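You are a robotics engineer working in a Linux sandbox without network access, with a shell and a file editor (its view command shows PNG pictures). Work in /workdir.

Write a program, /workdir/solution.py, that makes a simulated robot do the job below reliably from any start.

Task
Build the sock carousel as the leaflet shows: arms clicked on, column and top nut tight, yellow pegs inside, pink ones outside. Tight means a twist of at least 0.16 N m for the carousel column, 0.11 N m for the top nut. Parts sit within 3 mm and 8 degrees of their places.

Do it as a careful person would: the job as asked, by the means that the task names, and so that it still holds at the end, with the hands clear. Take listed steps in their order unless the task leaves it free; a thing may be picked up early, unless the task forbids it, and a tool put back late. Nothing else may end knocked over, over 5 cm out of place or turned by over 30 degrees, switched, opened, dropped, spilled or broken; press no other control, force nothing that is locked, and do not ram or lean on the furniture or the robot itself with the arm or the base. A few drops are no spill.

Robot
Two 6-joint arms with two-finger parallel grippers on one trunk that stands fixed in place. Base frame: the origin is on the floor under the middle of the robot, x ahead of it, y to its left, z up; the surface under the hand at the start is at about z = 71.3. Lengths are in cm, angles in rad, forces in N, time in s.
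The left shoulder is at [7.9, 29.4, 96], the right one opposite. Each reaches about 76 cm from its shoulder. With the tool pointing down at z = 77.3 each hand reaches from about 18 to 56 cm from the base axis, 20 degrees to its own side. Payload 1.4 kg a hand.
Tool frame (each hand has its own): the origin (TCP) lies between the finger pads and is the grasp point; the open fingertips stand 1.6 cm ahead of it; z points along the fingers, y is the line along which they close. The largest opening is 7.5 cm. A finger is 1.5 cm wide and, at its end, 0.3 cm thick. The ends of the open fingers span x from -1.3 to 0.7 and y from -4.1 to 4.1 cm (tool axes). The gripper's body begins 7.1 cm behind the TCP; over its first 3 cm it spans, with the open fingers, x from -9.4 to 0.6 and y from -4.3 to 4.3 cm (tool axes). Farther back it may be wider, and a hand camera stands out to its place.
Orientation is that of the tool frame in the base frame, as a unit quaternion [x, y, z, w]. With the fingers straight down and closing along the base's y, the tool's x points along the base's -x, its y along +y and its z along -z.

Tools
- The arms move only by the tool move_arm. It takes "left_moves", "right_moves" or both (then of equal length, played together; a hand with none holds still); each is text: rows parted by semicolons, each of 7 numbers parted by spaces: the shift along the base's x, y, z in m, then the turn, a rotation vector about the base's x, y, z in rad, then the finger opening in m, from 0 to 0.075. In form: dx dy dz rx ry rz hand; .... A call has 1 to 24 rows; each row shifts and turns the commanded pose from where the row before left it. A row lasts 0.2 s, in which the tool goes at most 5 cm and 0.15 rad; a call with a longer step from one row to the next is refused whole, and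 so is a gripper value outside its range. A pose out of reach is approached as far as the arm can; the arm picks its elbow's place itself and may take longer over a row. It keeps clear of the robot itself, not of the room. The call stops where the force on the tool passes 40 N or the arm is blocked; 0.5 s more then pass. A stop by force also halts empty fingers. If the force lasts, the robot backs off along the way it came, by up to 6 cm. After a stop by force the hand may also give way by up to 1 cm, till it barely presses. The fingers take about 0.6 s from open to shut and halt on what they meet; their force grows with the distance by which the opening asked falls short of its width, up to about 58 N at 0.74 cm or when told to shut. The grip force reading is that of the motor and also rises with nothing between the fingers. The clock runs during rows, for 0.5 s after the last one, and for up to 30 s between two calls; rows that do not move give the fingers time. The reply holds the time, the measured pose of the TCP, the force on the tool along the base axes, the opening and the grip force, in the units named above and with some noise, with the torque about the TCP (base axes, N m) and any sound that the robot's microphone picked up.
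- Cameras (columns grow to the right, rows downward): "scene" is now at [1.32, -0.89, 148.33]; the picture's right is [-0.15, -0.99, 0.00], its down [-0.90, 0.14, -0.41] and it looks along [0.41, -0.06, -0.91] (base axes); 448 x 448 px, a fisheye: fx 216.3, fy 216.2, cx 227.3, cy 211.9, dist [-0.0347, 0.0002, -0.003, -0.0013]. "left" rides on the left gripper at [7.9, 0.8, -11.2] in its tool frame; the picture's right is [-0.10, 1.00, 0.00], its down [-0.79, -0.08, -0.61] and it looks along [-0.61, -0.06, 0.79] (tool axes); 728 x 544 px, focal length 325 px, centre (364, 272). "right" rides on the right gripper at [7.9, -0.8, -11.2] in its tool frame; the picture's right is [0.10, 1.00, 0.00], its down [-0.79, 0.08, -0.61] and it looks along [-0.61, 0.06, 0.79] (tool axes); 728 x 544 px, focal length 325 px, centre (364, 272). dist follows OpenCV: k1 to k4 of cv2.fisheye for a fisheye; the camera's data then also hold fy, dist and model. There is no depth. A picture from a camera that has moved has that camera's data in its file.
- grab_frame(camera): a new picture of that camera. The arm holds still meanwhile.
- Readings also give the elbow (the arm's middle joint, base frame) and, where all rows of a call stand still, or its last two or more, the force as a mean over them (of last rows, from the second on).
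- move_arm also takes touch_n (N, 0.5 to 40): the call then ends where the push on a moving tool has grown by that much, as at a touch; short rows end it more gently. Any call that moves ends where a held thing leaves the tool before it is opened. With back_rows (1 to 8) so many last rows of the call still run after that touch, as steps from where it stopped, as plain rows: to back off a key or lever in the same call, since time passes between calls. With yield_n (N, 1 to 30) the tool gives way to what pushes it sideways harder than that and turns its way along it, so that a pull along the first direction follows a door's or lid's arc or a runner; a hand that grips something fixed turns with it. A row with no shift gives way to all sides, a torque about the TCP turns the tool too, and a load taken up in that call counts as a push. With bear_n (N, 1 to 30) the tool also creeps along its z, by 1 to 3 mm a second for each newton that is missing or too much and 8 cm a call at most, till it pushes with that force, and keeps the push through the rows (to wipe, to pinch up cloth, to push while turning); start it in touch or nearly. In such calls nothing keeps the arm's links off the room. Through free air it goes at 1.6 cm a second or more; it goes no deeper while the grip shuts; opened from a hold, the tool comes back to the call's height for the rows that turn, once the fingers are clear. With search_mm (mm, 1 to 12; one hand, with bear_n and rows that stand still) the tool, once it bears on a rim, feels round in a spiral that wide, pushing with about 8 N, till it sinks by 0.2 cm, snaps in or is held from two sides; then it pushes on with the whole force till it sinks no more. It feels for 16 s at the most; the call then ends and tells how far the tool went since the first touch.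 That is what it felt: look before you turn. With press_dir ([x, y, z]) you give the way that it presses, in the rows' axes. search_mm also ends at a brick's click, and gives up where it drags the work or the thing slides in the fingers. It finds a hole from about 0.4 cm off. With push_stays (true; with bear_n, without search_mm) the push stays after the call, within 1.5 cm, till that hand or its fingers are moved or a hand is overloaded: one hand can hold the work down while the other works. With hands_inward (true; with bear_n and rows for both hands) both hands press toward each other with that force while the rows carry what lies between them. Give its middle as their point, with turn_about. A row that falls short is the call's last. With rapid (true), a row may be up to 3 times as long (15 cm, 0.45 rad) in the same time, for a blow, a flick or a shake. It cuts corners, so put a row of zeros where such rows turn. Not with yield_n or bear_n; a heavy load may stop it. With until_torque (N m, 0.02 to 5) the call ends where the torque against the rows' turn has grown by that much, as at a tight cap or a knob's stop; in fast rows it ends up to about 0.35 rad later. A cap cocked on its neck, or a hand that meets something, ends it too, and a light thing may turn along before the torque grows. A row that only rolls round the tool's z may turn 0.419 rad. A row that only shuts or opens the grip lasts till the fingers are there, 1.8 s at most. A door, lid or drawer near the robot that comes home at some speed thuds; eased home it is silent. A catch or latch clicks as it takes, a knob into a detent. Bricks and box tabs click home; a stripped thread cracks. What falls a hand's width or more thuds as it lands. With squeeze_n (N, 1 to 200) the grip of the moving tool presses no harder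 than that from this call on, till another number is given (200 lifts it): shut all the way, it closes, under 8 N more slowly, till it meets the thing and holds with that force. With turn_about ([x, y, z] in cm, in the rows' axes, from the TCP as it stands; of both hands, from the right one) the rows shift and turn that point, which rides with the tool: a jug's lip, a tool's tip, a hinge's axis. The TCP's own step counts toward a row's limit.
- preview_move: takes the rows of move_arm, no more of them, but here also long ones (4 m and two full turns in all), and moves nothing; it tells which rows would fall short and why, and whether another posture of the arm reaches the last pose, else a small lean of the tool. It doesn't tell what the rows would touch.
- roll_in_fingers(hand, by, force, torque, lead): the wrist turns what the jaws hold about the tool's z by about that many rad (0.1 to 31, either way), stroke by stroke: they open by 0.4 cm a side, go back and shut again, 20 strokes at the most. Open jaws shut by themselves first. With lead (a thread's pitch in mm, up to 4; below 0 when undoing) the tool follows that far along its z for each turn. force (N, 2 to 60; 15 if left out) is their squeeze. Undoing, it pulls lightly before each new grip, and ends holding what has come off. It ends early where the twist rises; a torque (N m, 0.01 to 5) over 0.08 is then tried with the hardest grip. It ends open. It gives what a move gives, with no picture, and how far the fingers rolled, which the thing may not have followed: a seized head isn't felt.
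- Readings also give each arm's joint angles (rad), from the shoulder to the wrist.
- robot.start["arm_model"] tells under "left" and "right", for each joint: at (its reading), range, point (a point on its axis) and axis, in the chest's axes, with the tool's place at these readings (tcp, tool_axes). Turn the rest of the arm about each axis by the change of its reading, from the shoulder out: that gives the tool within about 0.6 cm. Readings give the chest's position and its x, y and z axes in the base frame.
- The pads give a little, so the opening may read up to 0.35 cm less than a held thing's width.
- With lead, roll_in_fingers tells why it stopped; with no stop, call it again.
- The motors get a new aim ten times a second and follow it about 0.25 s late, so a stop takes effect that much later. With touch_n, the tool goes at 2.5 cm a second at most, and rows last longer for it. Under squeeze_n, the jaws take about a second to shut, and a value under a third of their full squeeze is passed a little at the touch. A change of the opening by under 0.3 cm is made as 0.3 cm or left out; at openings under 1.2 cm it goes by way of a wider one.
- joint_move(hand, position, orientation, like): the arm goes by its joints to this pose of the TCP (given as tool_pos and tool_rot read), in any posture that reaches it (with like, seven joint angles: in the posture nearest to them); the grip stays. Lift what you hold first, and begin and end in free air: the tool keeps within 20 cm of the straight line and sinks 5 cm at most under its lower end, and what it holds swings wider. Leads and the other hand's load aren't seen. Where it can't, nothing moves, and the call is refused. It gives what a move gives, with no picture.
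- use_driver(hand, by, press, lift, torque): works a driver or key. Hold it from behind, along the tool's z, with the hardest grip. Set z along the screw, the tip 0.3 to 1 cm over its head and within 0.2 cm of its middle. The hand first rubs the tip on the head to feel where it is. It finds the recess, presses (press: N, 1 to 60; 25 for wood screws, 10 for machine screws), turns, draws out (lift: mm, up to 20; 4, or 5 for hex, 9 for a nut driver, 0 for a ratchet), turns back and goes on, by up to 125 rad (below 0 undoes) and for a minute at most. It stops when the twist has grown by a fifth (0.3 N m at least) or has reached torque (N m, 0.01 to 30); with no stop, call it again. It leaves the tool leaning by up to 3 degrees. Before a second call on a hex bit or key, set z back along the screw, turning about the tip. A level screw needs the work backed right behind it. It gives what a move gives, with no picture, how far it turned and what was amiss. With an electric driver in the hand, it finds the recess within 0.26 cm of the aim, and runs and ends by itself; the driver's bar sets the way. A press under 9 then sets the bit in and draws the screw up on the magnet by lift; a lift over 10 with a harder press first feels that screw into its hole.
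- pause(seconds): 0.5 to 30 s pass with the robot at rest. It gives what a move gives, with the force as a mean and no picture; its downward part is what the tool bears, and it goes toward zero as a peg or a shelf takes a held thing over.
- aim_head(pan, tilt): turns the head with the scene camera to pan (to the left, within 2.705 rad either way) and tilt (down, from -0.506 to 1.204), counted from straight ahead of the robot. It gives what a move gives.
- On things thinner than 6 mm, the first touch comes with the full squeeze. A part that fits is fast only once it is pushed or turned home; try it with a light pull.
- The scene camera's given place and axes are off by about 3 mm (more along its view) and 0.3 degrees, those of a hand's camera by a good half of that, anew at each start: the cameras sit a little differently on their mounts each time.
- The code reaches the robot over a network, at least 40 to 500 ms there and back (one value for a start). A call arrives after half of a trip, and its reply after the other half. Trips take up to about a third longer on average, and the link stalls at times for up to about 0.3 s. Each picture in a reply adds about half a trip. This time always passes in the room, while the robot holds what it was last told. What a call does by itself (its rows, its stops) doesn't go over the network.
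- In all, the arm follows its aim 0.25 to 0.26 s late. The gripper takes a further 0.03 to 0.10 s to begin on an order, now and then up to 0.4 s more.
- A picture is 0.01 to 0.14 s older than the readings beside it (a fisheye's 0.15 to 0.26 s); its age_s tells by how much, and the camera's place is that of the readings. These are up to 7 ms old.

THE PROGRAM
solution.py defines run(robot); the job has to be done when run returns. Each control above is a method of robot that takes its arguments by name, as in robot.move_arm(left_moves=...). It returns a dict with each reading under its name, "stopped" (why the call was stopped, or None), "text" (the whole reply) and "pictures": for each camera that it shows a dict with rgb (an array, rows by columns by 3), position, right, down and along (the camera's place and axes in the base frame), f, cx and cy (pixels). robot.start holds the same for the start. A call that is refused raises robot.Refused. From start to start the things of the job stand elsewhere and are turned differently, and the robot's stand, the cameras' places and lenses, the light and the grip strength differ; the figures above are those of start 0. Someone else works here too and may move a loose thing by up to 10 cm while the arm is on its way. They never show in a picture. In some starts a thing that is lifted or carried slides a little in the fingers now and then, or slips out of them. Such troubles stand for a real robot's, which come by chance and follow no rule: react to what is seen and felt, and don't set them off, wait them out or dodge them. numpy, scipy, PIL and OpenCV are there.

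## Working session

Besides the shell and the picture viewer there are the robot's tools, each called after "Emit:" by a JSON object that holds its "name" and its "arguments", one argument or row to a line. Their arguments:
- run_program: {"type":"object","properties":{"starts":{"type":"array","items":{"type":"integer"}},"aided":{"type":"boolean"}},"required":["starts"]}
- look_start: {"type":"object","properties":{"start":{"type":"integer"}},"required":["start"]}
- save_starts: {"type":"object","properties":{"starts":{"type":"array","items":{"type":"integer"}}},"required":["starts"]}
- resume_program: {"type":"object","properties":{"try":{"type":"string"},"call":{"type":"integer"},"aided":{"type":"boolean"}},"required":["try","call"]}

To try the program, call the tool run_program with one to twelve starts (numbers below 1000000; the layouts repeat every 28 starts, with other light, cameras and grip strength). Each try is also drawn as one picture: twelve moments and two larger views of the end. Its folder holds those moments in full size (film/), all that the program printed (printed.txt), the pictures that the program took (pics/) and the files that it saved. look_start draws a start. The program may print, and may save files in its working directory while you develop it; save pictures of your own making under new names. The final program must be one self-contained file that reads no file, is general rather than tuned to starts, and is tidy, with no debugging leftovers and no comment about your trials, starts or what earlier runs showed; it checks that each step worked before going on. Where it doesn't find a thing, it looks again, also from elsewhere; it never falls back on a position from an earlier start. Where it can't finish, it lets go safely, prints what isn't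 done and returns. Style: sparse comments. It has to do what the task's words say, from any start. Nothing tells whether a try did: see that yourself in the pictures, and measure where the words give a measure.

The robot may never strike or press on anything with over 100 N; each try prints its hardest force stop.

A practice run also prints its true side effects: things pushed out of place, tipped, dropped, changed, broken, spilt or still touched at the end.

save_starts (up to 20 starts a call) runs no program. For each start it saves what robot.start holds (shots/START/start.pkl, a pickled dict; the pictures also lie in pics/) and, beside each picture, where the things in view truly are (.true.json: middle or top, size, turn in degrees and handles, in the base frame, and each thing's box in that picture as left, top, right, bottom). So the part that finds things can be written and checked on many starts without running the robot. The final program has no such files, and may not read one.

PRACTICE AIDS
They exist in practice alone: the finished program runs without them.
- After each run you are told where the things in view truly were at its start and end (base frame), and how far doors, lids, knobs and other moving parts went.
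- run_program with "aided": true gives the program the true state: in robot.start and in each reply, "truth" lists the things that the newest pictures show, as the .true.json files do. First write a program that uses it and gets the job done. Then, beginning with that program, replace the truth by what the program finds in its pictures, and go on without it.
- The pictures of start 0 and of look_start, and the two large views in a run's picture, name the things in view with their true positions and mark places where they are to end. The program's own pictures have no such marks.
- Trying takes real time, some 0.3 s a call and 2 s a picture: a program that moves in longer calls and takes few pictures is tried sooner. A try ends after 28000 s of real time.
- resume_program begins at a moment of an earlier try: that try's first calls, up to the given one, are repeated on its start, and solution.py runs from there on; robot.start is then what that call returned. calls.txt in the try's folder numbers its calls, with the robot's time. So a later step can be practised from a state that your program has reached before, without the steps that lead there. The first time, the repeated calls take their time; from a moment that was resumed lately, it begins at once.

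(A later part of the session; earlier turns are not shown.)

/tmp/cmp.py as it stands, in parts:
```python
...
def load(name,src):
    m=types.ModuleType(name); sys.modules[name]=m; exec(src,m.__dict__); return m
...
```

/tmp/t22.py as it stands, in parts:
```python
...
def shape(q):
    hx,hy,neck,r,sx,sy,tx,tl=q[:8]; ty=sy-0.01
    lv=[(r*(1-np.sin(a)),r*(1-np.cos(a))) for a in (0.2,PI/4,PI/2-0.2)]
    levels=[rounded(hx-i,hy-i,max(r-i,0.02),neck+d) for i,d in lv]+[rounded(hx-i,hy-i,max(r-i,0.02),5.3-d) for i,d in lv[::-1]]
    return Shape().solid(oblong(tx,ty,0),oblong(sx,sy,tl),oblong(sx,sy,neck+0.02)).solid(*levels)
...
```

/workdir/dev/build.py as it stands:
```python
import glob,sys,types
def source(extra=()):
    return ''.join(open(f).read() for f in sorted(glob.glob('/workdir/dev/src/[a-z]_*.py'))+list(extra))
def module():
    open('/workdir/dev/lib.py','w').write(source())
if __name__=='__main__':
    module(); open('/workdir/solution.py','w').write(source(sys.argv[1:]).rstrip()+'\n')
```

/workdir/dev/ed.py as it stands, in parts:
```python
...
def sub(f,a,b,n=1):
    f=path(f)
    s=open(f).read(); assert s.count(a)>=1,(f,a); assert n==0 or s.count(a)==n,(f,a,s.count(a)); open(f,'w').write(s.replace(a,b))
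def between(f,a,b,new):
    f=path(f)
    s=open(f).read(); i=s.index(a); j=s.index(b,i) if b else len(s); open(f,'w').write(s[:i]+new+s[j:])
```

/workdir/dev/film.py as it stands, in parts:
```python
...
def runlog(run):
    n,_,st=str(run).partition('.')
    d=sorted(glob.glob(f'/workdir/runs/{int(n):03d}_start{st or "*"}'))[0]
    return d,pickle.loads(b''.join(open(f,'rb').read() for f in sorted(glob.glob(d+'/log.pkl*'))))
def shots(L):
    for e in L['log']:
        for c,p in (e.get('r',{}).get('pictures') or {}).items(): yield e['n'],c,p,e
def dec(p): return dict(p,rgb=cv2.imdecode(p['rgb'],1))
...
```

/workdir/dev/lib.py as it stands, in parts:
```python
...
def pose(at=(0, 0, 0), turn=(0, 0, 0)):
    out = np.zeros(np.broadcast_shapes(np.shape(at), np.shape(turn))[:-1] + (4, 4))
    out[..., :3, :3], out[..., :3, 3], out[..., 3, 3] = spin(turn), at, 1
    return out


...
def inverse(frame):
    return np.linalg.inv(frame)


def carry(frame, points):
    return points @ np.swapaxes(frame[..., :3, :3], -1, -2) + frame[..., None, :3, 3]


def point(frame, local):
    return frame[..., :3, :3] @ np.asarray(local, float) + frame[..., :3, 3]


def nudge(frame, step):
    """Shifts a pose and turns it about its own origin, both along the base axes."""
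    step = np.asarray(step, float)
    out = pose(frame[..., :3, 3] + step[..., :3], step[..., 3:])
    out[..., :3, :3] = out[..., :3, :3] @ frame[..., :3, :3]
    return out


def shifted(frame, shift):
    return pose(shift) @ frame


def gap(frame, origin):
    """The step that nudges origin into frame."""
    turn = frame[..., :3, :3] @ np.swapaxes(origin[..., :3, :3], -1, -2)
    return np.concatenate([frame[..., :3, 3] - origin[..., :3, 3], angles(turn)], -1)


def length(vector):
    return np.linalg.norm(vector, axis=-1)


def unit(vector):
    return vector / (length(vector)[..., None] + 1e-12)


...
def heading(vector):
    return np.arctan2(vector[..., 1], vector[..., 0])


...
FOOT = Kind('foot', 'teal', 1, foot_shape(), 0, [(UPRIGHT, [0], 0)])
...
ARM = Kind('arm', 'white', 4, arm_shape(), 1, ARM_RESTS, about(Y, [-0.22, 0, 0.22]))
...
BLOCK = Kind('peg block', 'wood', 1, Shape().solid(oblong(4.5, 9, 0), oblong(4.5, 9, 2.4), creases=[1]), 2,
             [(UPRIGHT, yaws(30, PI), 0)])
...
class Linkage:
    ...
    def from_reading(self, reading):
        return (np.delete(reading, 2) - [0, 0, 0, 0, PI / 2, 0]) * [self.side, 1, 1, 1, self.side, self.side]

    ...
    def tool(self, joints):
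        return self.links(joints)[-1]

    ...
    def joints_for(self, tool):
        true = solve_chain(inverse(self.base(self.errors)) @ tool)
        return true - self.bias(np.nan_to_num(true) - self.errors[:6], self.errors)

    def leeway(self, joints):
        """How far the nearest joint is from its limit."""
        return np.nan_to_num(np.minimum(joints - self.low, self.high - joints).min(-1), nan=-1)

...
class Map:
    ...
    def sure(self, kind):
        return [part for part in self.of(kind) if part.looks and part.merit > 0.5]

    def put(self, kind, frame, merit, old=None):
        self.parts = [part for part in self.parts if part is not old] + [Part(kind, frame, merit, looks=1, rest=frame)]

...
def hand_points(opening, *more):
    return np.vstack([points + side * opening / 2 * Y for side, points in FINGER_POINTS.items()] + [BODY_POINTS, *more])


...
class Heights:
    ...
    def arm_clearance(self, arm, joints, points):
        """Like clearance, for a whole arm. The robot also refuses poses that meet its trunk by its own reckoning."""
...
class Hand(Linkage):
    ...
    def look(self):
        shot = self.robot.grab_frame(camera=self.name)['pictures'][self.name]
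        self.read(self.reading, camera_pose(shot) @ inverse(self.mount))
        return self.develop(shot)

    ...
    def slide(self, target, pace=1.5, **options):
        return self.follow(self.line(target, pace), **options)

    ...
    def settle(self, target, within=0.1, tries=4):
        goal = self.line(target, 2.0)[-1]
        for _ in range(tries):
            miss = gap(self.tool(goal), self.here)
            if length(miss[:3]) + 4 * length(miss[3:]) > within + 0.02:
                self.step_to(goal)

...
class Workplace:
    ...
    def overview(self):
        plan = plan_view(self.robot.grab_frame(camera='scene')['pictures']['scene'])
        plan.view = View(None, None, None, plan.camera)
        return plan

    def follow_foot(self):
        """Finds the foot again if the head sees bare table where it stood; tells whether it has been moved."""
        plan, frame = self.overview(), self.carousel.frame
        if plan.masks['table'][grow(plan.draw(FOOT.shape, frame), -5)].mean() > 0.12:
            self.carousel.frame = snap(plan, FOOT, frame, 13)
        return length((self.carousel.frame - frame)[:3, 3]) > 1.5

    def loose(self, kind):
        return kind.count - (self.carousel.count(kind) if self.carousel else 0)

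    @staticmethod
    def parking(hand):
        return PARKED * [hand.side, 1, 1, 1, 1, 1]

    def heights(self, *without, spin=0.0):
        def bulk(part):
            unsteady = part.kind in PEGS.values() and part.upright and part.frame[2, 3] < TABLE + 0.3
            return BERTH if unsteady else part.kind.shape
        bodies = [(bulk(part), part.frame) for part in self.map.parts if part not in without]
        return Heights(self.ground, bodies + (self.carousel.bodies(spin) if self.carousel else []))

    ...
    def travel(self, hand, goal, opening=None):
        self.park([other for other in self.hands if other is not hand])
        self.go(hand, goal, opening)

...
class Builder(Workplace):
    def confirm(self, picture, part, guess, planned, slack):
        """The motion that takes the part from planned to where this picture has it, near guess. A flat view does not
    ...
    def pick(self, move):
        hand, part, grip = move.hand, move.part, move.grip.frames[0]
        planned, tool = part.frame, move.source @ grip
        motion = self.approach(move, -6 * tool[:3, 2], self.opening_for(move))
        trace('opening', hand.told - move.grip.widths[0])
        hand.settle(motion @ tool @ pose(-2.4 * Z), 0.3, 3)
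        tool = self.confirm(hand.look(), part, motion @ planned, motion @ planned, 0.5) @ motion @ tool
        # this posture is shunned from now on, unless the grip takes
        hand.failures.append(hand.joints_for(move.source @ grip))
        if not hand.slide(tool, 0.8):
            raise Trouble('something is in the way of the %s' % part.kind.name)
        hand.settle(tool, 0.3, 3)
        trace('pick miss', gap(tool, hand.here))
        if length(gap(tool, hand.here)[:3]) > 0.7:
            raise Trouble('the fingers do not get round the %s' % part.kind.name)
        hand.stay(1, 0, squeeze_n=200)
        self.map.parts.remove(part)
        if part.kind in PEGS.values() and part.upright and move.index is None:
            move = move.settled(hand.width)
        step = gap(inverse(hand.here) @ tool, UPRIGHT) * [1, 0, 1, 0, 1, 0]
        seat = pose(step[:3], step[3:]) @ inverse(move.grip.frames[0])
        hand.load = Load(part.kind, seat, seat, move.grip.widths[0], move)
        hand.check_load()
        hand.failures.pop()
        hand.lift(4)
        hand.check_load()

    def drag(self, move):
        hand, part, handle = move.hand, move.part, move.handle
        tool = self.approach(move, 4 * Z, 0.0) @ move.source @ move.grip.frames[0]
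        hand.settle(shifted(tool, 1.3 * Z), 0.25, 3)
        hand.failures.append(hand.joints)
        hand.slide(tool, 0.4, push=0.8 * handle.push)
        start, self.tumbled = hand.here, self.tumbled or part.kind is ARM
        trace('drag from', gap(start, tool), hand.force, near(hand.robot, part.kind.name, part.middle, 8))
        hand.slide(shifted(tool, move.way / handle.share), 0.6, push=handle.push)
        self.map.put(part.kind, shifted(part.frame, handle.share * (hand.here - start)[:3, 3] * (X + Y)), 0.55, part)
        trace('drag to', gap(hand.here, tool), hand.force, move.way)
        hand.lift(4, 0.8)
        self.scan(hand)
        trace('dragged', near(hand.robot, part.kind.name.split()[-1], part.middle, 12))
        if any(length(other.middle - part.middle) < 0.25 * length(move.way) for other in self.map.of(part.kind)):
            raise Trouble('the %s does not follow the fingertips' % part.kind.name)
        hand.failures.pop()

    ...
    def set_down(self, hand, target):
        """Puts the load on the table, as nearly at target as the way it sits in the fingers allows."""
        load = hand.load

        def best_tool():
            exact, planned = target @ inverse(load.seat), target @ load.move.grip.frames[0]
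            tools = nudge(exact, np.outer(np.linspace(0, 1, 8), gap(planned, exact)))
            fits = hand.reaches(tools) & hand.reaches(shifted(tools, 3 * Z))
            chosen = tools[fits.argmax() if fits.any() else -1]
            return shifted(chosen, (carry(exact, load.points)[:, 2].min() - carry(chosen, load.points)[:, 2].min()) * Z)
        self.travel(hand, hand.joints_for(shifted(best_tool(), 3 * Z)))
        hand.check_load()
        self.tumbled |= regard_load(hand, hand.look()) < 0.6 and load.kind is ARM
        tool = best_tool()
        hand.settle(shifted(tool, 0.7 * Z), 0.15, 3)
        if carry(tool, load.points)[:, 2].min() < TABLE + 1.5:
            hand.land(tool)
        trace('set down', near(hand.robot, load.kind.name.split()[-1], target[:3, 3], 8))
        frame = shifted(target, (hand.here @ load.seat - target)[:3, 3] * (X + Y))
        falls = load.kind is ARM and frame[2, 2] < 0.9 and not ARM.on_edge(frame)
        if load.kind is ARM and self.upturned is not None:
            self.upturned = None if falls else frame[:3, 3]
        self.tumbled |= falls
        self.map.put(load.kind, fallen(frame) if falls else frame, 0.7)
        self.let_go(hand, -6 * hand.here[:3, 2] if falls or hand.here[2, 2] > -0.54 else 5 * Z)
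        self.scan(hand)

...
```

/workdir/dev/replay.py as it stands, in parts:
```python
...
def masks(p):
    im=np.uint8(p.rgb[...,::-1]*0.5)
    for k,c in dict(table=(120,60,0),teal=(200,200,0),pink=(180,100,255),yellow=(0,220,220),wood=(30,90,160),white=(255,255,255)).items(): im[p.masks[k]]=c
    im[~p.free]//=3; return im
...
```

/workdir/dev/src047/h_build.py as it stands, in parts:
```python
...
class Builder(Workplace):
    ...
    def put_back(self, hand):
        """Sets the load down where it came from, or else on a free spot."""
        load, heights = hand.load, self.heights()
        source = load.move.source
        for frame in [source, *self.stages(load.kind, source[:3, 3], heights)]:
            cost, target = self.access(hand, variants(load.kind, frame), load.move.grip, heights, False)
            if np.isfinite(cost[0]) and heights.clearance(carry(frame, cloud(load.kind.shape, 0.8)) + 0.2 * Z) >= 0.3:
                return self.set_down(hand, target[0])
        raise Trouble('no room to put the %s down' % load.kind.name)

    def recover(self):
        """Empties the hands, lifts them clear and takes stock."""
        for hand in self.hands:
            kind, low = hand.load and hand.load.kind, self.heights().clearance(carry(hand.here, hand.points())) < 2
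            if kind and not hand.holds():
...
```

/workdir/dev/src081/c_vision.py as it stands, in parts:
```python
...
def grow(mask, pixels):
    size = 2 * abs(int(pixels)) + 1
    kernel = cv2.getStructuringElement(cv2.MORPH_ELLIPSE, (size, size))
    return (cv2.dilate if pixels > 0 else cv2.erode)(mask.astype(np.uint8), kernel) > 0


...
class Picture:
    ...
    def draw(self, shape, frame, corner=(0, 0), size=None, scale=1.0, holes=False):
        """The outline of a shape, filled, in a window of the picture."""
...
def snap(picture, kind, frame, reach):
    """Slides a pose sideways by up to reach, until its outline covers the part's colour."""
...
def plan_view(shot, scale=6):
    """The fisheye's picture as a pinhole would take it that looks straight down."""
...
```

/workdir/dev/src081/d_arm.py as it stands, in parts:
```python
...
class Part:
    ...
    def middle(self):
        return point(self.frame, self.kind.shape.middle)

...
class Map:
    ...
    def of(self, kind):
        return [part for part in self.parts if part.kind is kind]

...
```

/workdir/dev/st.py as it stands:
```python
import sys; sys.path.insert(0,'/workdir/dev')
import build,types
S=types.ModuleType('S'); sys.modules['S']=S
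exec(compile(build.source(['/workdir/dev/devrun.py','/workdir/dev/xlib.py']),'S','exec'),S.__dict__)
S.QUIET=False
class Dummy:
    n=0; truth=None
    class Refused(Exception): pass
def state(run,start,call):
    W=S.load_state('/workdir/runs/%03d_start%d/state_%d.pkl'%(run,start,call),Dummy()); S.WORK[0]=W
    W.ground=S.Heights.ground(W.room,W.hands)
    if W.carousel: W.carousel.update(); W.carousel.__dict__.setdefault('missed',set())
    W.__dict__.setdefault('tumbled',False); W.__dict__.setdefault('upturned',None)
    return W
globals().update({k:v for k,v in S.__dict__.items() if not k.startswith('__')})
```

View /workdir/dev/a.png

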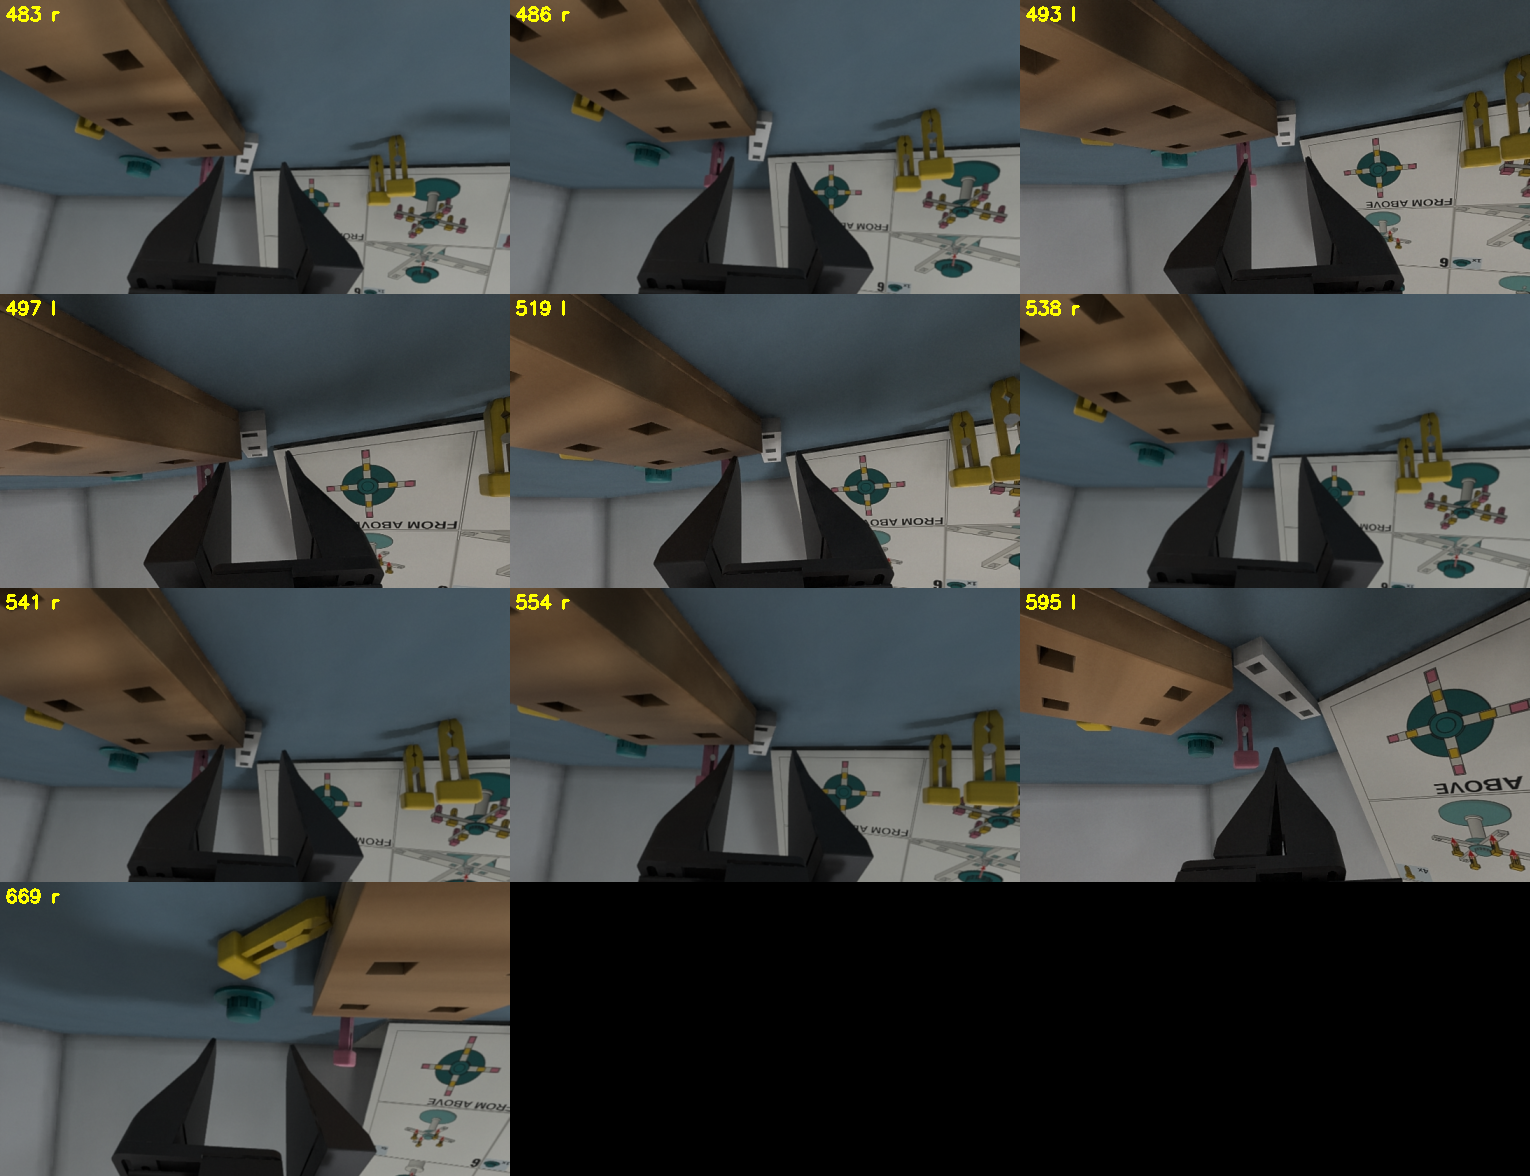

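```bash
cd /workdir && cat > /tmp/q.py <<'EOF'
from st import *
from film import runlog
import glob,re
d,L=runlog('81.100')
last={}
for e in L['log']:
    t=(e.get('r') or {}).get('truth')
    if t:
        t=t if isinstance(t,list) else t.get('things')
        for x in t:
            if 'block' in x['name'] and 'peg' in x['name']:
                k=(tuple(x['centre']),x['yaw'])
                if last.get(x['name'])!=k: print(e['n'],x['name'],k)
                last[x['name']]=k
for c in sorted(int(re.findall(r'(\d+)\.pkl',f)[0]) for f in glob.glob(d+'/state_*.pkl'))[:16]:
    W=state(81,100,c); print(c,[(b.middle.round(1),round(np.degrees(heading(b.frame[:3,0]))),round(b.merit,2),b.looks) for b in W.map.of(BLOCK)],[a.middle.round(1) for a in W.map.of(ARM) if a.middle[0]>55])
EOF
dev/py /tmp/q.py; sed -n 135,323p dev/src/d_arm.py
```

```text
10 peg block ((50.9, -12.0, 75.2), -45.0)
428 peg block ((51.5, -11.5, 75.2), -45.0)
429 peg block ((51.8, -11.2, 75.2), -45.0)
430 peg block ((53.8, -10.1, 75.2), -45.0)
437 peg block ((54.0, -10.1, 75.2), -45.0)
516 peg block ((54.0, -10.0, 75.2), -45.0)
520 peg block ((54.0, -10.1, 75.2), -45.0)
525 peg block ((53.9, -10.1, 75.2), -44.0)
594 peg block ((55.1, -9.4, 75.2), -48.0)
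599 peg block ((55.0, -9.4, 75.2), -48.0)
45 [(array([ 51.5, -11.9,  75.2]), 135, np.float64(0.85), 5)] [array([60.6,  0.9, 74.5])]
70 [(array([ 51.5, -12. ,  75.2]), 135, np.float64(0.85), 5)] [array([60.6,  0.9, 74.5])]
98 [(array([ 51.5, -11.9,  75.2]), 135, np.float64(0.85), 5)] [array([60.6,  0.9, 74.5])]
121 [(array([ 51.5, -11.9,  75.2]), 135, np.float64(0.85), 5)] [array([60.6,  0.9, 74.5])]
162 [(array([ 51.5, -11.9,  75.2]), 135, np.float64(0.85), 5)] [array([60.6,  0.9, 74.5])]
223 [(array([ 51.5, -11.9,  75.2]), 135, np.float64(0.85), 5)] [array([60.6,  0.9, 74.5])]
313 [(array([ 51.5, -12. ,  75.2]), 135, np.float64(0.85), 5)] [array([60.7,  0.9, 74.5])]
343 [(array([ 51.5, -12. ,  75.2]), 135, np.float64(0.85), 5)] [array([60.7,  0.9, 74.5])]
373 [(array([ 51.5, -11.9,  75.2]), 135, np.float64(0.85), 6)] [array([60.7,  0.9, 74.5])]
478 [(array([ 51.5, -11.9,  75.2]), 135, np.float64(0.85), 6)] [array([60.7,  0.9, 74.5])]
601 [(array([ 51.5, -11.9,  75.2]), 135, np.float64(0.85), 6)] [array([56.9,  2.3, 74.5])]
633 [(array([ 51.5, -11.9,  75.2]), 135, np.float64(0.85), 6)] []
658 [(array([ 51.5, -11.9,  75.2]), 135, np.float64(0.85), 6)] []
667 [(array([ 51.5, -11.9,  75.2]), 135, np.float64(0.85), 6)] []
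703 [(array([ 51.4, -11.9,  75.2]), 135, np.float64(0.85), 6)] []
745 [(array([ 51.4, -11.9,  75.2]), 135, np.float64(0.85), 6)] []
        outlines = [cv2.convexHull(np.float32(carry(p.frame, p.kind.shape.corners)[:, :2])) for p in (self, other)]
        return cv2.intersectConvexConvex(*outlines)[0] > 0.3 * min(map(cv2.contourArea, outlines))


@dataclass
class View:
    """What one picture told: (part, its pose seen from the camera, the information on that) for each part."""
    arm: Linkage
    joints: np.ndarray
    gears: np.ndarray
    camera: np.ndarray
    notes: list = field(default_factory=list)


def measurement(picture, sighting, part):
    axes, result = both(picture.camera[:3, :3]), sighting.fit
    spread = np.linalg.inv(result.information + stiffness([3, 3, 3, 0.6, 0.6, 0.6]))
    frame = part.kind.like(nudge(result.frame, spread @ result.pull), part.frame)
    floor = np.diag(np.square([0.02, 0.02, 0.004 * picture.depth(part.middle), 0.01, 0.01, 0.01]))
    return part, inverse(picture.camera) @ frame, np.linalg.inv(axes.T @ spread @ axes + floor)


class Map:
    """The loose things on the table. Seeing them from many postures also reveals the arms' errors."""

    def __init__(self, room, arms):
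        self.room, self.arms, self.parts, self.views, self.clock = room, arms, [], [], 0

    def of(self, kind):
        return [part for part in self.parts if part.kind is kind]

    def sure(self, kind):
        return [part for part in self.of(kind) if part.looks and part.merit > 0.5]

    def put(self, kind, frame, merit, old=None):
        self.parts = [part for part in self.parts if part is not old] + [Part(kind, frame, merit, looks=1, rest=frame)]

    def prune(self, loose):
        """Drops doubles, and doubtful parts beyond the number of their kind that is loose."""
        ranked, self.parts = sorted(self.parts, key=lambda part: -part.merit), []
        for part in ranked:
            spare = len(self.sure(part.kind)) >= loose(part.kind) and part.merit < 0.7
            if not spare and not any(part.overlaps(other) for other in self.parts):
                self.parts.append(part)

    def common_shift(self, sightings, slack):
        offers = [(part.middle - point(s.frame, s.kind.shape.middle), k)
                  for k, s in enumerate(sightings) for part in self.of(s.kind)]
        offers = [(shift * (X + Y), k) for shift, k in offers if length(shift) < max(5 * slack, 2)]

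        def support(shift):
            near = [(k, length(other - shift)) for other, k in offers]
            return sum(max(np.exp(-d * d / 2) for j, d in near if j == k) for k in {k for k, _ in near})
        return max([np.zeros(3)] + [shift for shift, _ in offers], key=lambda s: support(s) - 0.1 * length(s))

    def absorb(self, picture, sightings, slack):
        self.clock += 1
        shift, news = self.common_shift(sightings, slack), []
        for sighting in sightings:
            frame, kind = shifted(sighting.frame, shift), sighting.kind
            middle = point(frame, kind.shape.middle)
            depth, sight = picture.depth(middle), unit(middle - picture.eye)
            merit = sighting.score * min(1, sighting.seen + 0.1) * min(1, 25 / depth, abs(sight[2]) / 0.45) ** 0.5
            if kind is COLUMN and self.outvoted(frame, sighting.vote, slack + 0.02 * depth):
                continue
            same = [part for part in self.of(kind)
                    if part.seen_at < self.clock and self.agrees(part, frame, slack + 0.02 * depth, sight)]
            sighting.part = min(same, key=lambda other: length(other.middle - middle), default=None)
            if sighting.part:
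                sighting.part.merit, sighting.part.seen_at = max(sighting.part.merit, merit), self.clock
                sighting.part.votes += sighting.vote
                if sighting.score > 0.8 and slack < 0.5 and picture.view.arm and not sighting.perched:
                    sighting.part.rest, sighting.part.perched = kind.like(frame, sighting.part.frame), False
            else:
                news.append((sighting, Part(kind, frame, merit, self.clock, rest=frame, votes=sighting.vote,
                                            perched=sighting.perched)))
        if slack <= 0.5:
            self.parts = [part for part in self.parts if part.seen_at == self.clock
                          or not self.is_gone(picture, replace(part, frame=shifted(part.frame, -shift)))]
        for sighting, part in news:
            rivals = [other for other in self.parts if self.clash(picture, part, other, slack)]
            sure = sighting.score > 0.75 and sighting.seen > 0.8 and part.merit > 0.6 and part.kind is not BLOCK
            if all(other.seen_at < self.clock and (sure or part.merit > 0.9 * other.merit) for other in rivals):
                self.parts = [other for other in self.parts if other not in rivals] + [part]
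                sighting.part = part
        for sighting in sightings:
            if sighting.part:
                sighting.part.looks += picture.view.arm is not None
                if sighting.score > 0.65 and (picture.view.arm is not None or sighting.kind not in PEGS.values()):
                    picture.view.notes.append(measurement(picture, sighting, sighting.part))
        if picture.view.notes:
            self.views.append(picture.view)

    def outvoted(self, frame, vote, slack):
        """Whether a column is known to lie the other way round; if this vote tips the scale, that one is dropped."""
        for part in self.of(COLUMN):
            if self.agrees(part, frame @ END_FOR_END, slack):
                part.votes, part.seen_at = part.votes - vote, self.clock
                if part.votes >= 0:
                    return True
                self.parts.remove(part)
        return False

    def clash(self, picture, new, old, slack):
        """Whether the two would stand in each other's place, or are drawn from the same patch of the picture."""
        if length(new.middle - old.middle) > new.kind.shape.radius + old.kind.shape.radius + 3:
            return False
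        if new.overlaps(old):
            return True
        if new.kind.colour != old.kind.colour or old.seen_at == self.clock:
            return False
        a, b = (picture.draw(part.kind.shape, part.frame) for part in (new, old))
        return (a & b).sum() > 0.4 * min(a.sum(), b.sum()) or length(new.middle - old.middle) < 1.2 + 0.7 * slack

    @staticmethod
    def agrees(part, frame, slack, sight=np.zeros(3)):
        kind = part.kind
        step = gap(kind.like(frame, part.frame), part.frame)
        step[:3] -= 0.75 * (step[:3] @ sight) * sight
        return (length(step[3:]) < 0.15 + 0.5 / kind.shape.radius
                and length(step[:3]) < 0.2 + 1.2 * slack + (part.looks < 2))

    @staticmethod
    def is_gone(picture, part):
        shape = part.kind.shape
        if not 2 + shape.radius < picture.depth(part.middle) < 45:
            return False
        body = picture.draw(shape, part.frame)
        shown = body & picture.free
        return (shown.sum() > max(60, 0.4 * body.sum()) and picture.masks['table'][shown].mean() > 0.6
                and picture.masks[part.kind.colour][shown].mean() < 0.3)

    def adjust(self, rounds=3):
        """Least squares over the arms' errors and the parts' poses, with each camera's own jitter folded in."""
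        parts = list({note[0]: None for view in self.views for note in view.notes})
        size = len(ERROR_SPREAD)
        slots = {arm: size * k + np.arange(size) for k, arm in enumerate(self.arms)}
        slots.update({part: size * len(self.arms) + 6 * k + np.arange(6) for k, part in enumerate(parts)})
        total = size * len(self.arms) + 6 * len(parts)
        for _ in range(rounds):
            normal, pull = np.zeros((total, total)), np.zeros(total)

            def add(index, rows, weight, miss):
                normal[np.ix_(index, index)] += rows.T @ weight @ rows
                pull[index] -= rows.T @ weight @ miss
            for arm in self.arms:
                add(slots[arm], np.eye(size), np.diag(ERROR_SPREAD ** -2.0), arm.errors - USUAL_ERRORS)
            for part in parts:
                give = 50 if part.perched else 1 if part.upright else 5
                add(slots[part], np.eye(6), stiffness([30, 30, 0.02 * give, 0.005 * give, 0.005 * give, 3]),
                    gap(part.frame, part.rest))
            for view, camera, slopes in self.cameras():
                count = len(view.notes)
                frames = np.array([note[0].frame for note in view.notes])
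                miss = gap(inverse(camera) @ frames, np.array([note[1] for note in view.notes])).ravel()
                axes = both(camera[:3, :3]).T
                by_camera = -(axes @ lever(frames[:, :3, 3] - camera[:3, 3])).reshape(-1, 6)
                jitter = stiffness([0.06] * 3 + [0.0025] * 3 if view.arm else [0.4, 0.4, 0.7] + [0.006] * 3)
                trust = np.ones(count)
                for _ in range(3):
                    weight = np.zeros((count, 6, count, 6))
                    for k, note in enumerate(view.notes):
                        weight[k, :, k] = trust[k] * note[2]
                    weight = weight.reshape(6 * count, -1)
                    gain = np.linalg.solve(jitter + by_camera.T @ weight @ by_camera, by_camera.T @ weight)
                    rest = (miss - by_camera @ gain @ miss).reshape(-1, 6)
                    trust = np.array([1 / (1 + r @ note[2] @ r / 15) for r, note in zip(rest, view.notes)])
                rows, index = np.kron(np.eye(count), axes), np.concatenate([slots[note[0]] for note in view.notes])
                if view.arm:
                    rows, index = np.c_[rows, by_camera @ slopes], np.r_[index, slots[view.arm]]
                add(index, rows, weight - weight @ by_camera @ gain, miss)
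            step = np.linalg.solve(normal, pull)
            for arm in self.arms:
                arm.errors = arm.errors + step[slots[arm]]
            for part in parts:
                part.frame = nudge(part.frame, step[slots[part]])

    def cameras(self):
        for arm in [None] + self.arms:
            views = [view for view in self.views if view.arm is arm]
            if arm is None:
                yield from ((view, view.camera, None) for view in views)
            elif views:
                trials = arm.errors + np.vstack([np.zeros(len(ERROR_SPREAD)), 1e-5 * np.eye(len(ERROR_SPREAD))])
                joints, gears = (np.array([[getattr(view, key)] for view in views]) for key in ('joints', 'gears'))
                cameras = arm.camera(joints, gears, trials)
                slopes = np.swapaxes(gap(cameras[:, 1:], cameras[:, :1]), 1, 2) / 1e-5
                yield from zip(views, cameras[:, 0], slopes)
```

```bash
cd /workdir && cat > /tmp/q.py <<'EOF'
from st import *
from film import runlog
d,L=runlog('81.100'); W=state(81,100,373); h=W.hands[1]; H=W.heights()
for e in L['log']:
    if 421<=e['n']<=445 and 'right_joint angles' in (e.get('r') or {}):
        r=e['r']; j=h.from_reading(np.array(r['right_joint angles'])); t=h.tool(j)
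        print(e['n'],list(e['kw'])[:1],t[:3,3].round(1),t[:3,2].round(2),r['right_wrist_force'],H.arm_clearance(h,j[None],hand_points(1.8)))
EOF
dev/py /tmp/q.py; awk -F'[][]' '$2>=422 && $2<=445' runs/081_start100/trace.txt | cut -c1-150; python3 dev/film.py 81.100 "[402,423,429,446,447,524]" 3 0.7 >/dev/null
```

```text
421 ['right_moves'] [35.4 19.  87.6] [ 0.52  0.76 -0.4 ] [-0.8, -0.3, -0.2] [0.]
422 ['right_moves'] [35.5 19.1 87.7] [ 0.52  0.76 -0.4 ] [-3.3, -2.5, 0.6] [0.]
424 ['right_moves'] [35.3 18.8 90.4] [ 0.52  0.74 -0.43] [1.2, 1.3, -3.1] [1.]
425 ['hand'] [35.4 18.7 90.3] [ 0.52  0.74 -0.43] [-0.5, -0.3, 0.9] [1.]
426 ['right_moves'] [36.  19.6 91.5] [ 0.52  0.75 -0.42] [-3.2, -4.1, 1.3] [2.]
427 ['right_moves'] [44.1 -3.1 83.1] [ 0.09  0.76 -0.65] [-0.4, 0.4, 1.1] [2.]
428 ['right_moves'] [43.1 -0.3 79.3] [ 0.    0.88 -0.47] [-0.1, -0.1, 2.8] [0.]
430 ['right_moves'] [45.   1.  80.2] [ 0.05  0.91 -0.41] [-5.1, -3.6, 13.4] [0.]
431 ['right_moves'] [44.9  1.  80.1] [ 0.04  0.91 -0.41] [-5.2, -1.5, 15.4] [0.]
432 ['right_moves'] [45.   0.9 80.1] [ 0.05  0.91 -0.41] [-5.8, -2.3, 17.4] [0.]
433 ['right_moves'] [42.6  0.2 79.3] [-0.02  0.9  -0.43] [2.7, 1.8, -3.7] [0.]
434 ['right_moves'] [42.8  0.2 78.8] [-0.02  0.9  -0.43] [-2.5, -1.0, 1.6] [0.]
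435 ['right_moves'] [43.   0.4 78.9] [-0.01  0.9  -0.43] [0.9, -0.1, -2.7] [0.]
436 ['right_moves'] [42.5 -0.1 77.8] [-0.01  0.9  -0.44] [1.2, -0.6, 1.3] [0.]
437 ['right_moves'] [43.1  0.5 78.6] [-0.01  0.9  -0.43] [0.7, -0.4, -2.8] [0.]
438 ['right_moves'] [43.   0.3 77.8] [-0.01  0.9  -0.43] [-3.2, -1.7, 0.8] [0.]
439 ['right_moves'] [42.8  0.3 77.6] [-0.01  0.9  -0.44] [1.9, -0.9, 3.2] [0.]
440 ['right_moves'] [43.2  0.3 77.6] [ 0.    0.9  -0.44] [-4.4, -1.4, 5.5] [0.]
441 ['right_moves'] [43.1  0.4 77.6] [-0.    0.9  -0.44] [-4.5, -4.3, 8.4] [0.]
442 ['right_moves'] [43.2  0.3 77.5] [-0.    0.9  -0.44] [-8.4, -3.5, 11.1] [0.]
443 ['right_moves'] [43.3  0.3 77.6] [ 0.    0.9  -0.44] [0.1, 0.7, 4.7] [0.]
444 ['right_moves'] [43.3  0.3 77.6] [ 0.    0.9  -0.44] [0.1, 0.2, 4.1] [0.]
445 ['right_moves'] [42.8 -1.1 78.1] [-0.01  0.9  -0.44] [3.9, 2.7, -3.4] [0.]
[422] TROUBLE the arm does not click 
[429]    slip 0.51 0.78 0.65 0.70 [ 0.2   0.01 -0.35  0.    0.01  0.01]
[429]    held 0.78 49.00 [0.53 0.05 5.18]
[433]    land 3.23 2.64 [ 2.7  1.8 -3.7]
[434]    land 2.93 2.17 [-2.5 -1.   1.6]
[435]    land 2.63 2.31 [ 0.9 -0.1 -2.7]
[436]    land 2.33 1.15 [ 1.2 -0.6  1.3]
[437]    land 2.03 1.92 [ 0.7 -0.4 -2.8]
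[438]    land 1.73 1.21 [-3.2 -1.7  0.8]
[439]    land 1.43 0.99 [ 1.9 -0.9  3.2]
[440]    land 1.13 0.99 [-4.4 -1.4  5.5]
[441]    land 0.83 1.00 [-4.5 -4.3  8.4]
[442]    land 0.53 0.96 [-8.4 -3.5 11.1]
[443] set down [([42.5, 5.0, 78.6], 89.0, 24, 76.1)]
```

View /workdir/dev/a.png

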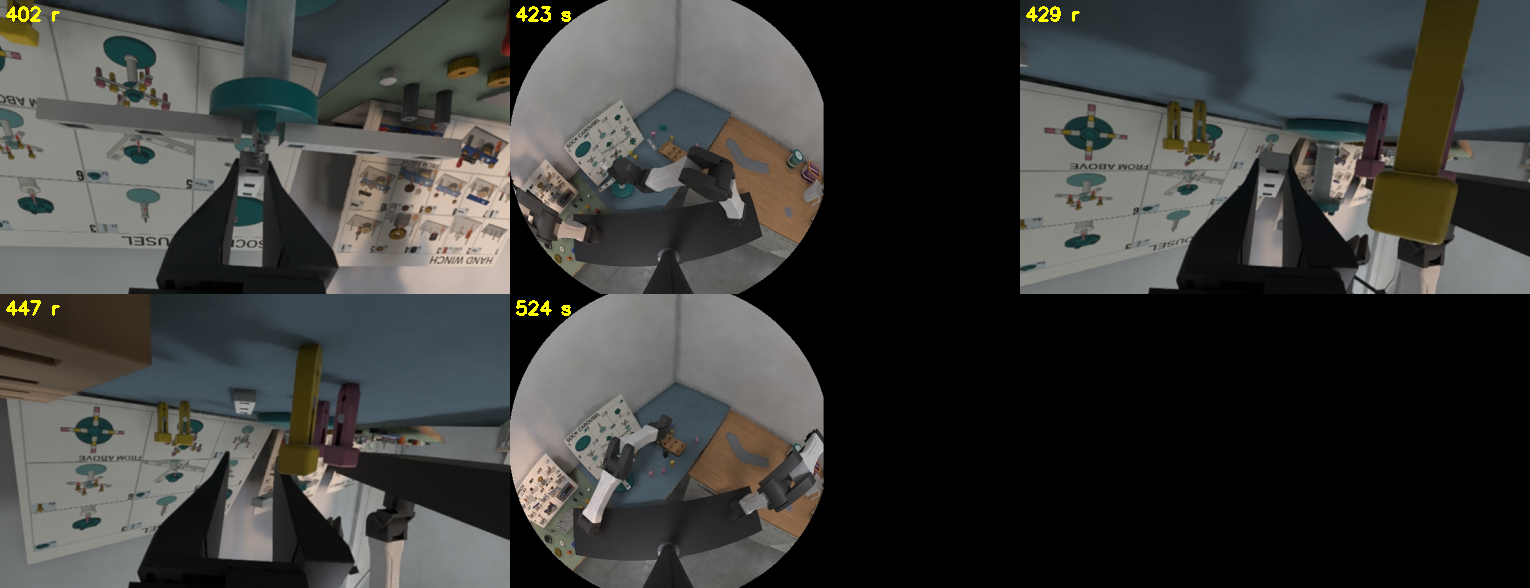

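```bash
cd /workdir && cat > /tmp/e.py <<'EOF'
from ed import *
between('h_build',"""        load = hand.load

        def best_tool():""","        self.travel(hand, hand.joints_for(shifted(best_tool(), 3 * Z)))","""        load, heights = hand.load, self.heights()

        def best_tool():
            exact, planned = target @ inverse(load.seat), target @ load.move.grip.frames[0]
            tools = nudge(exact, np.outer(np.linspace(0, 1, 8), gap(planned, exact)))
            lowest = carry(tools, load.points)[..., 2].min(1)
            tools = shifted(tools, np.outer(lowest[0] - lowest, Z))
            joints = hand.joints_for(shifted(tools[:, None], np.outer([0, 0.3, 3], Z)))
            free = heights.arm_clearance(hand, joints[:, 1:], hand_points(hand.width)).all(1)
            fits = (hand.leeway(joints) > 0).all(1) * (1 + free)
            return tools[fits.argmax() if fits.any() else -1]
""")
between('h_build',"        hand.settle(motion @ tool @ pose(-2.4 * Z), 0.3, 3)","        # this posture is shunned","""        for slack in (1.1, 0.5):
            hand.settle(motion @ tool @ pose(-2.4 * Z), 0.3, 3)
            before = motion @ planned
            motion = self.confirm(hand.look(), part, before, before, slack) @ motion
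            if length(point(motion @ planned - before, part.kind.shape.middle)) < 0.7:
                break
        tool = motion @ tool
""")
sub('h_build',"        hand.slide(tool, 0.4, push=0.8 * handle.push)","        hand.slide(shifted(tool, 0.25 * bool(handle.hooks) * unit(move.way)), 0.4, push=0.8 * handle.push)")
between('g_job',"    def follow_foot(self):","    def loose(self","""    def follow_foot(self):
        \"\"\"Finds the foot or the peg block again if the head sees bare table where it stood; tells whether the foot
        has been moved.\"\"\"
        def has_left(kind, frame):
            return plan.masks['table'][grow(plan.draw(kind.shape, frame), -5)].mean() > 0.12
        plan, foot = self.overview(), self.carousel.frame
        for block in self.map.sure(BLOCK):
            if has_left(BLOCK, block.frame):
                self.map.put(BLOCK, snap(plan, BLOCK, block.frame, 11), 0.6, block)
        if has_left(FOOT, foot):
            self.carousel.frame = snap(plan, FOOT, foot, 13)
        return length((self.carousel.frame - foot)[:3, 3]) > 1.5

""")
EOF
dev/py /tmp/e.py; grep -n "reaches(" dev/src/*.py; grep -n "^def snap" -A22 dev/src/c_vision.py; cat > /tmp/q.py <<'EOF'
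from st import *
from film import runlog,shots,dec
import glob,re
for s in range(96,108):
    d,L=runlog('81.%d'%s)
    c=sorted(int(re.findall(r'(\d+)\.pkl',f)[0]) for f in glob.glob(d+'/state_*.pkl'))[3]
    W=state(81,s,c); out=[]
    if not W.map.sure(BLOCK): print(s,'no block'); continue
    b=W.map.sure(BLOCK)[0]
    for n,cam,p,e in shots(L):
        if cam=='scene' and n>45:
            plan=plan_view(dec(p)); bare=plan.masks['table'][grow(plan.draw(BLOCK.shape,b.frame),-5)].mean()
            out.append('%d'%(100*bare)+(' %d%s'%(n,snap(plan,BLOCK,b.frame,11)[:2,3].round(1)) if bare>0.12 else ''))
    print(s,' '.join(out))
EOF
dev/py /tmp/q.py
```

```text
dev/src/d_arm.py:105:    def reaches(self, tools):
dev/src/h_build.py:472:            if not hand.reaches(shifted(rim, np.outer([1, fitting.rest - fitting.entry], Z)) @ inverse(tip)).all():
248:def snap(picture, kind, frame, reach):
249-    """Slides a pose sideways by up to reach, until its outline covers the part's colour."""
250-    colour, table = (picture.masks[name] & picture.free for name in (kind.colour, 'table'))
251-    middle = point(frame, kind.shape.middle)
252-    if picture.depth(carry(frame, kind.shape.corners)).min() < 2:
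253-        return frame
254-    (score, shift), = match_outline(picture, kind, [frame], np.float32(colour + 0.45 * ~(colour | table)),
255-                                    reach * picture.focal / picture.depth(middle))
256-    return shifted(frame, picture.cast(picture.project(middle) + shift, middle[2]) - middle) if score > 0.4 else frame
257-
258-
259-@dataclass
260-class Sighting:
261-    kind: Kind
262-    frame: np.ndarray
263-    fit: Fit
264-    score: float
265-    seen: float
266-    vote: float
267-    perched: bool
268-    part: 'Part' = None
269-
270-
96 0 0 0 0 0 0 0 0 0 0 0 0 0 0 0 0 0 0 0 0 0 0
97 0 0 0 0 0 0 0 0 0 0 0 0 0 0 0 0 0 0
98 0 0 0 0 0 0 0 0 0 0 0 0 0 0 0 0
99 0 0 0 0 0 0 0 0 0 0 0 0 0 0 0 0 0 0 0 0 0
100 0 0 0 0 0 0 0 0 0 0 13 459[ 53.9 -10.2] 12 484[53.6 -9.8] 13 487[53.6 -9.8] 13 498[53.9 -9.8] 13 507[53.6 -9.8] 13 524[53.9 -9.8] 11 13 559[53.6 -9.5] 16 572[54.3 -8.8] 19 611[55.  -9.1] 19 644[55.  -9.1] 19 645[55.  -9.1] 19 648[55.  -9.1] 19 673[55.  -8.8] 19 680[55.  -9.1] 19 687[55.  -9.1] 19 694[55.  -9.1] 19 709[55.  -9.1] 19 716[55.  -9.1] 19 723[55.  -9.1] 19 733[55.  -9.1] 19 755[55.  -9.1] 19 865[ 51.5 -11.9] 19 897[55.  -9.1] 19 924[55.  -9.1] 19 953[55.  -9.1] 19 955[55.  -9.1] 19 988[55.  -9.1] 19 1020[55.  -9.1] 19 1041[ 51.5 -11.9] 17 1067[ 51.5 -11.9] 19 1103[55.  -9.1] 19 1141[54.6 -9.5] 19 1181[55.  -9.1]
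101 0 0 0 0 0 0 0 0 0 0 0 0 0 0 0 0 0 0 0 0
102 0 0 0 0 0 0 0 0 0 0 0 0 0 0 0 0 0 0 0 0
103 0 0 0 0 0 0 0 0 0 0 0 0 0 0 0 0 0 0 0 0 0 0 0 0 0 0 0 0 0 0 0 0 0 0 0 0 0 0 0 0 0 0 0 0 0
104 0 0 0 0 0 0 0 0 0 0 0 0 0 0 0 0 0 0 0 0 0 0 0 0 0 0 0 0 0 0 0 0 0
105 0 0 0 0 0 0 0 0 0 0 0 0 0 2 0 0 0 0 0 0
106 0 0 0 0 0 0 0 0 0 0 0 0 0 0 0 0 0 0 0 0 0
107 0 0 0 0 0 0 0 0 0 0 0 0 0 0 0 0 0 0 0
```

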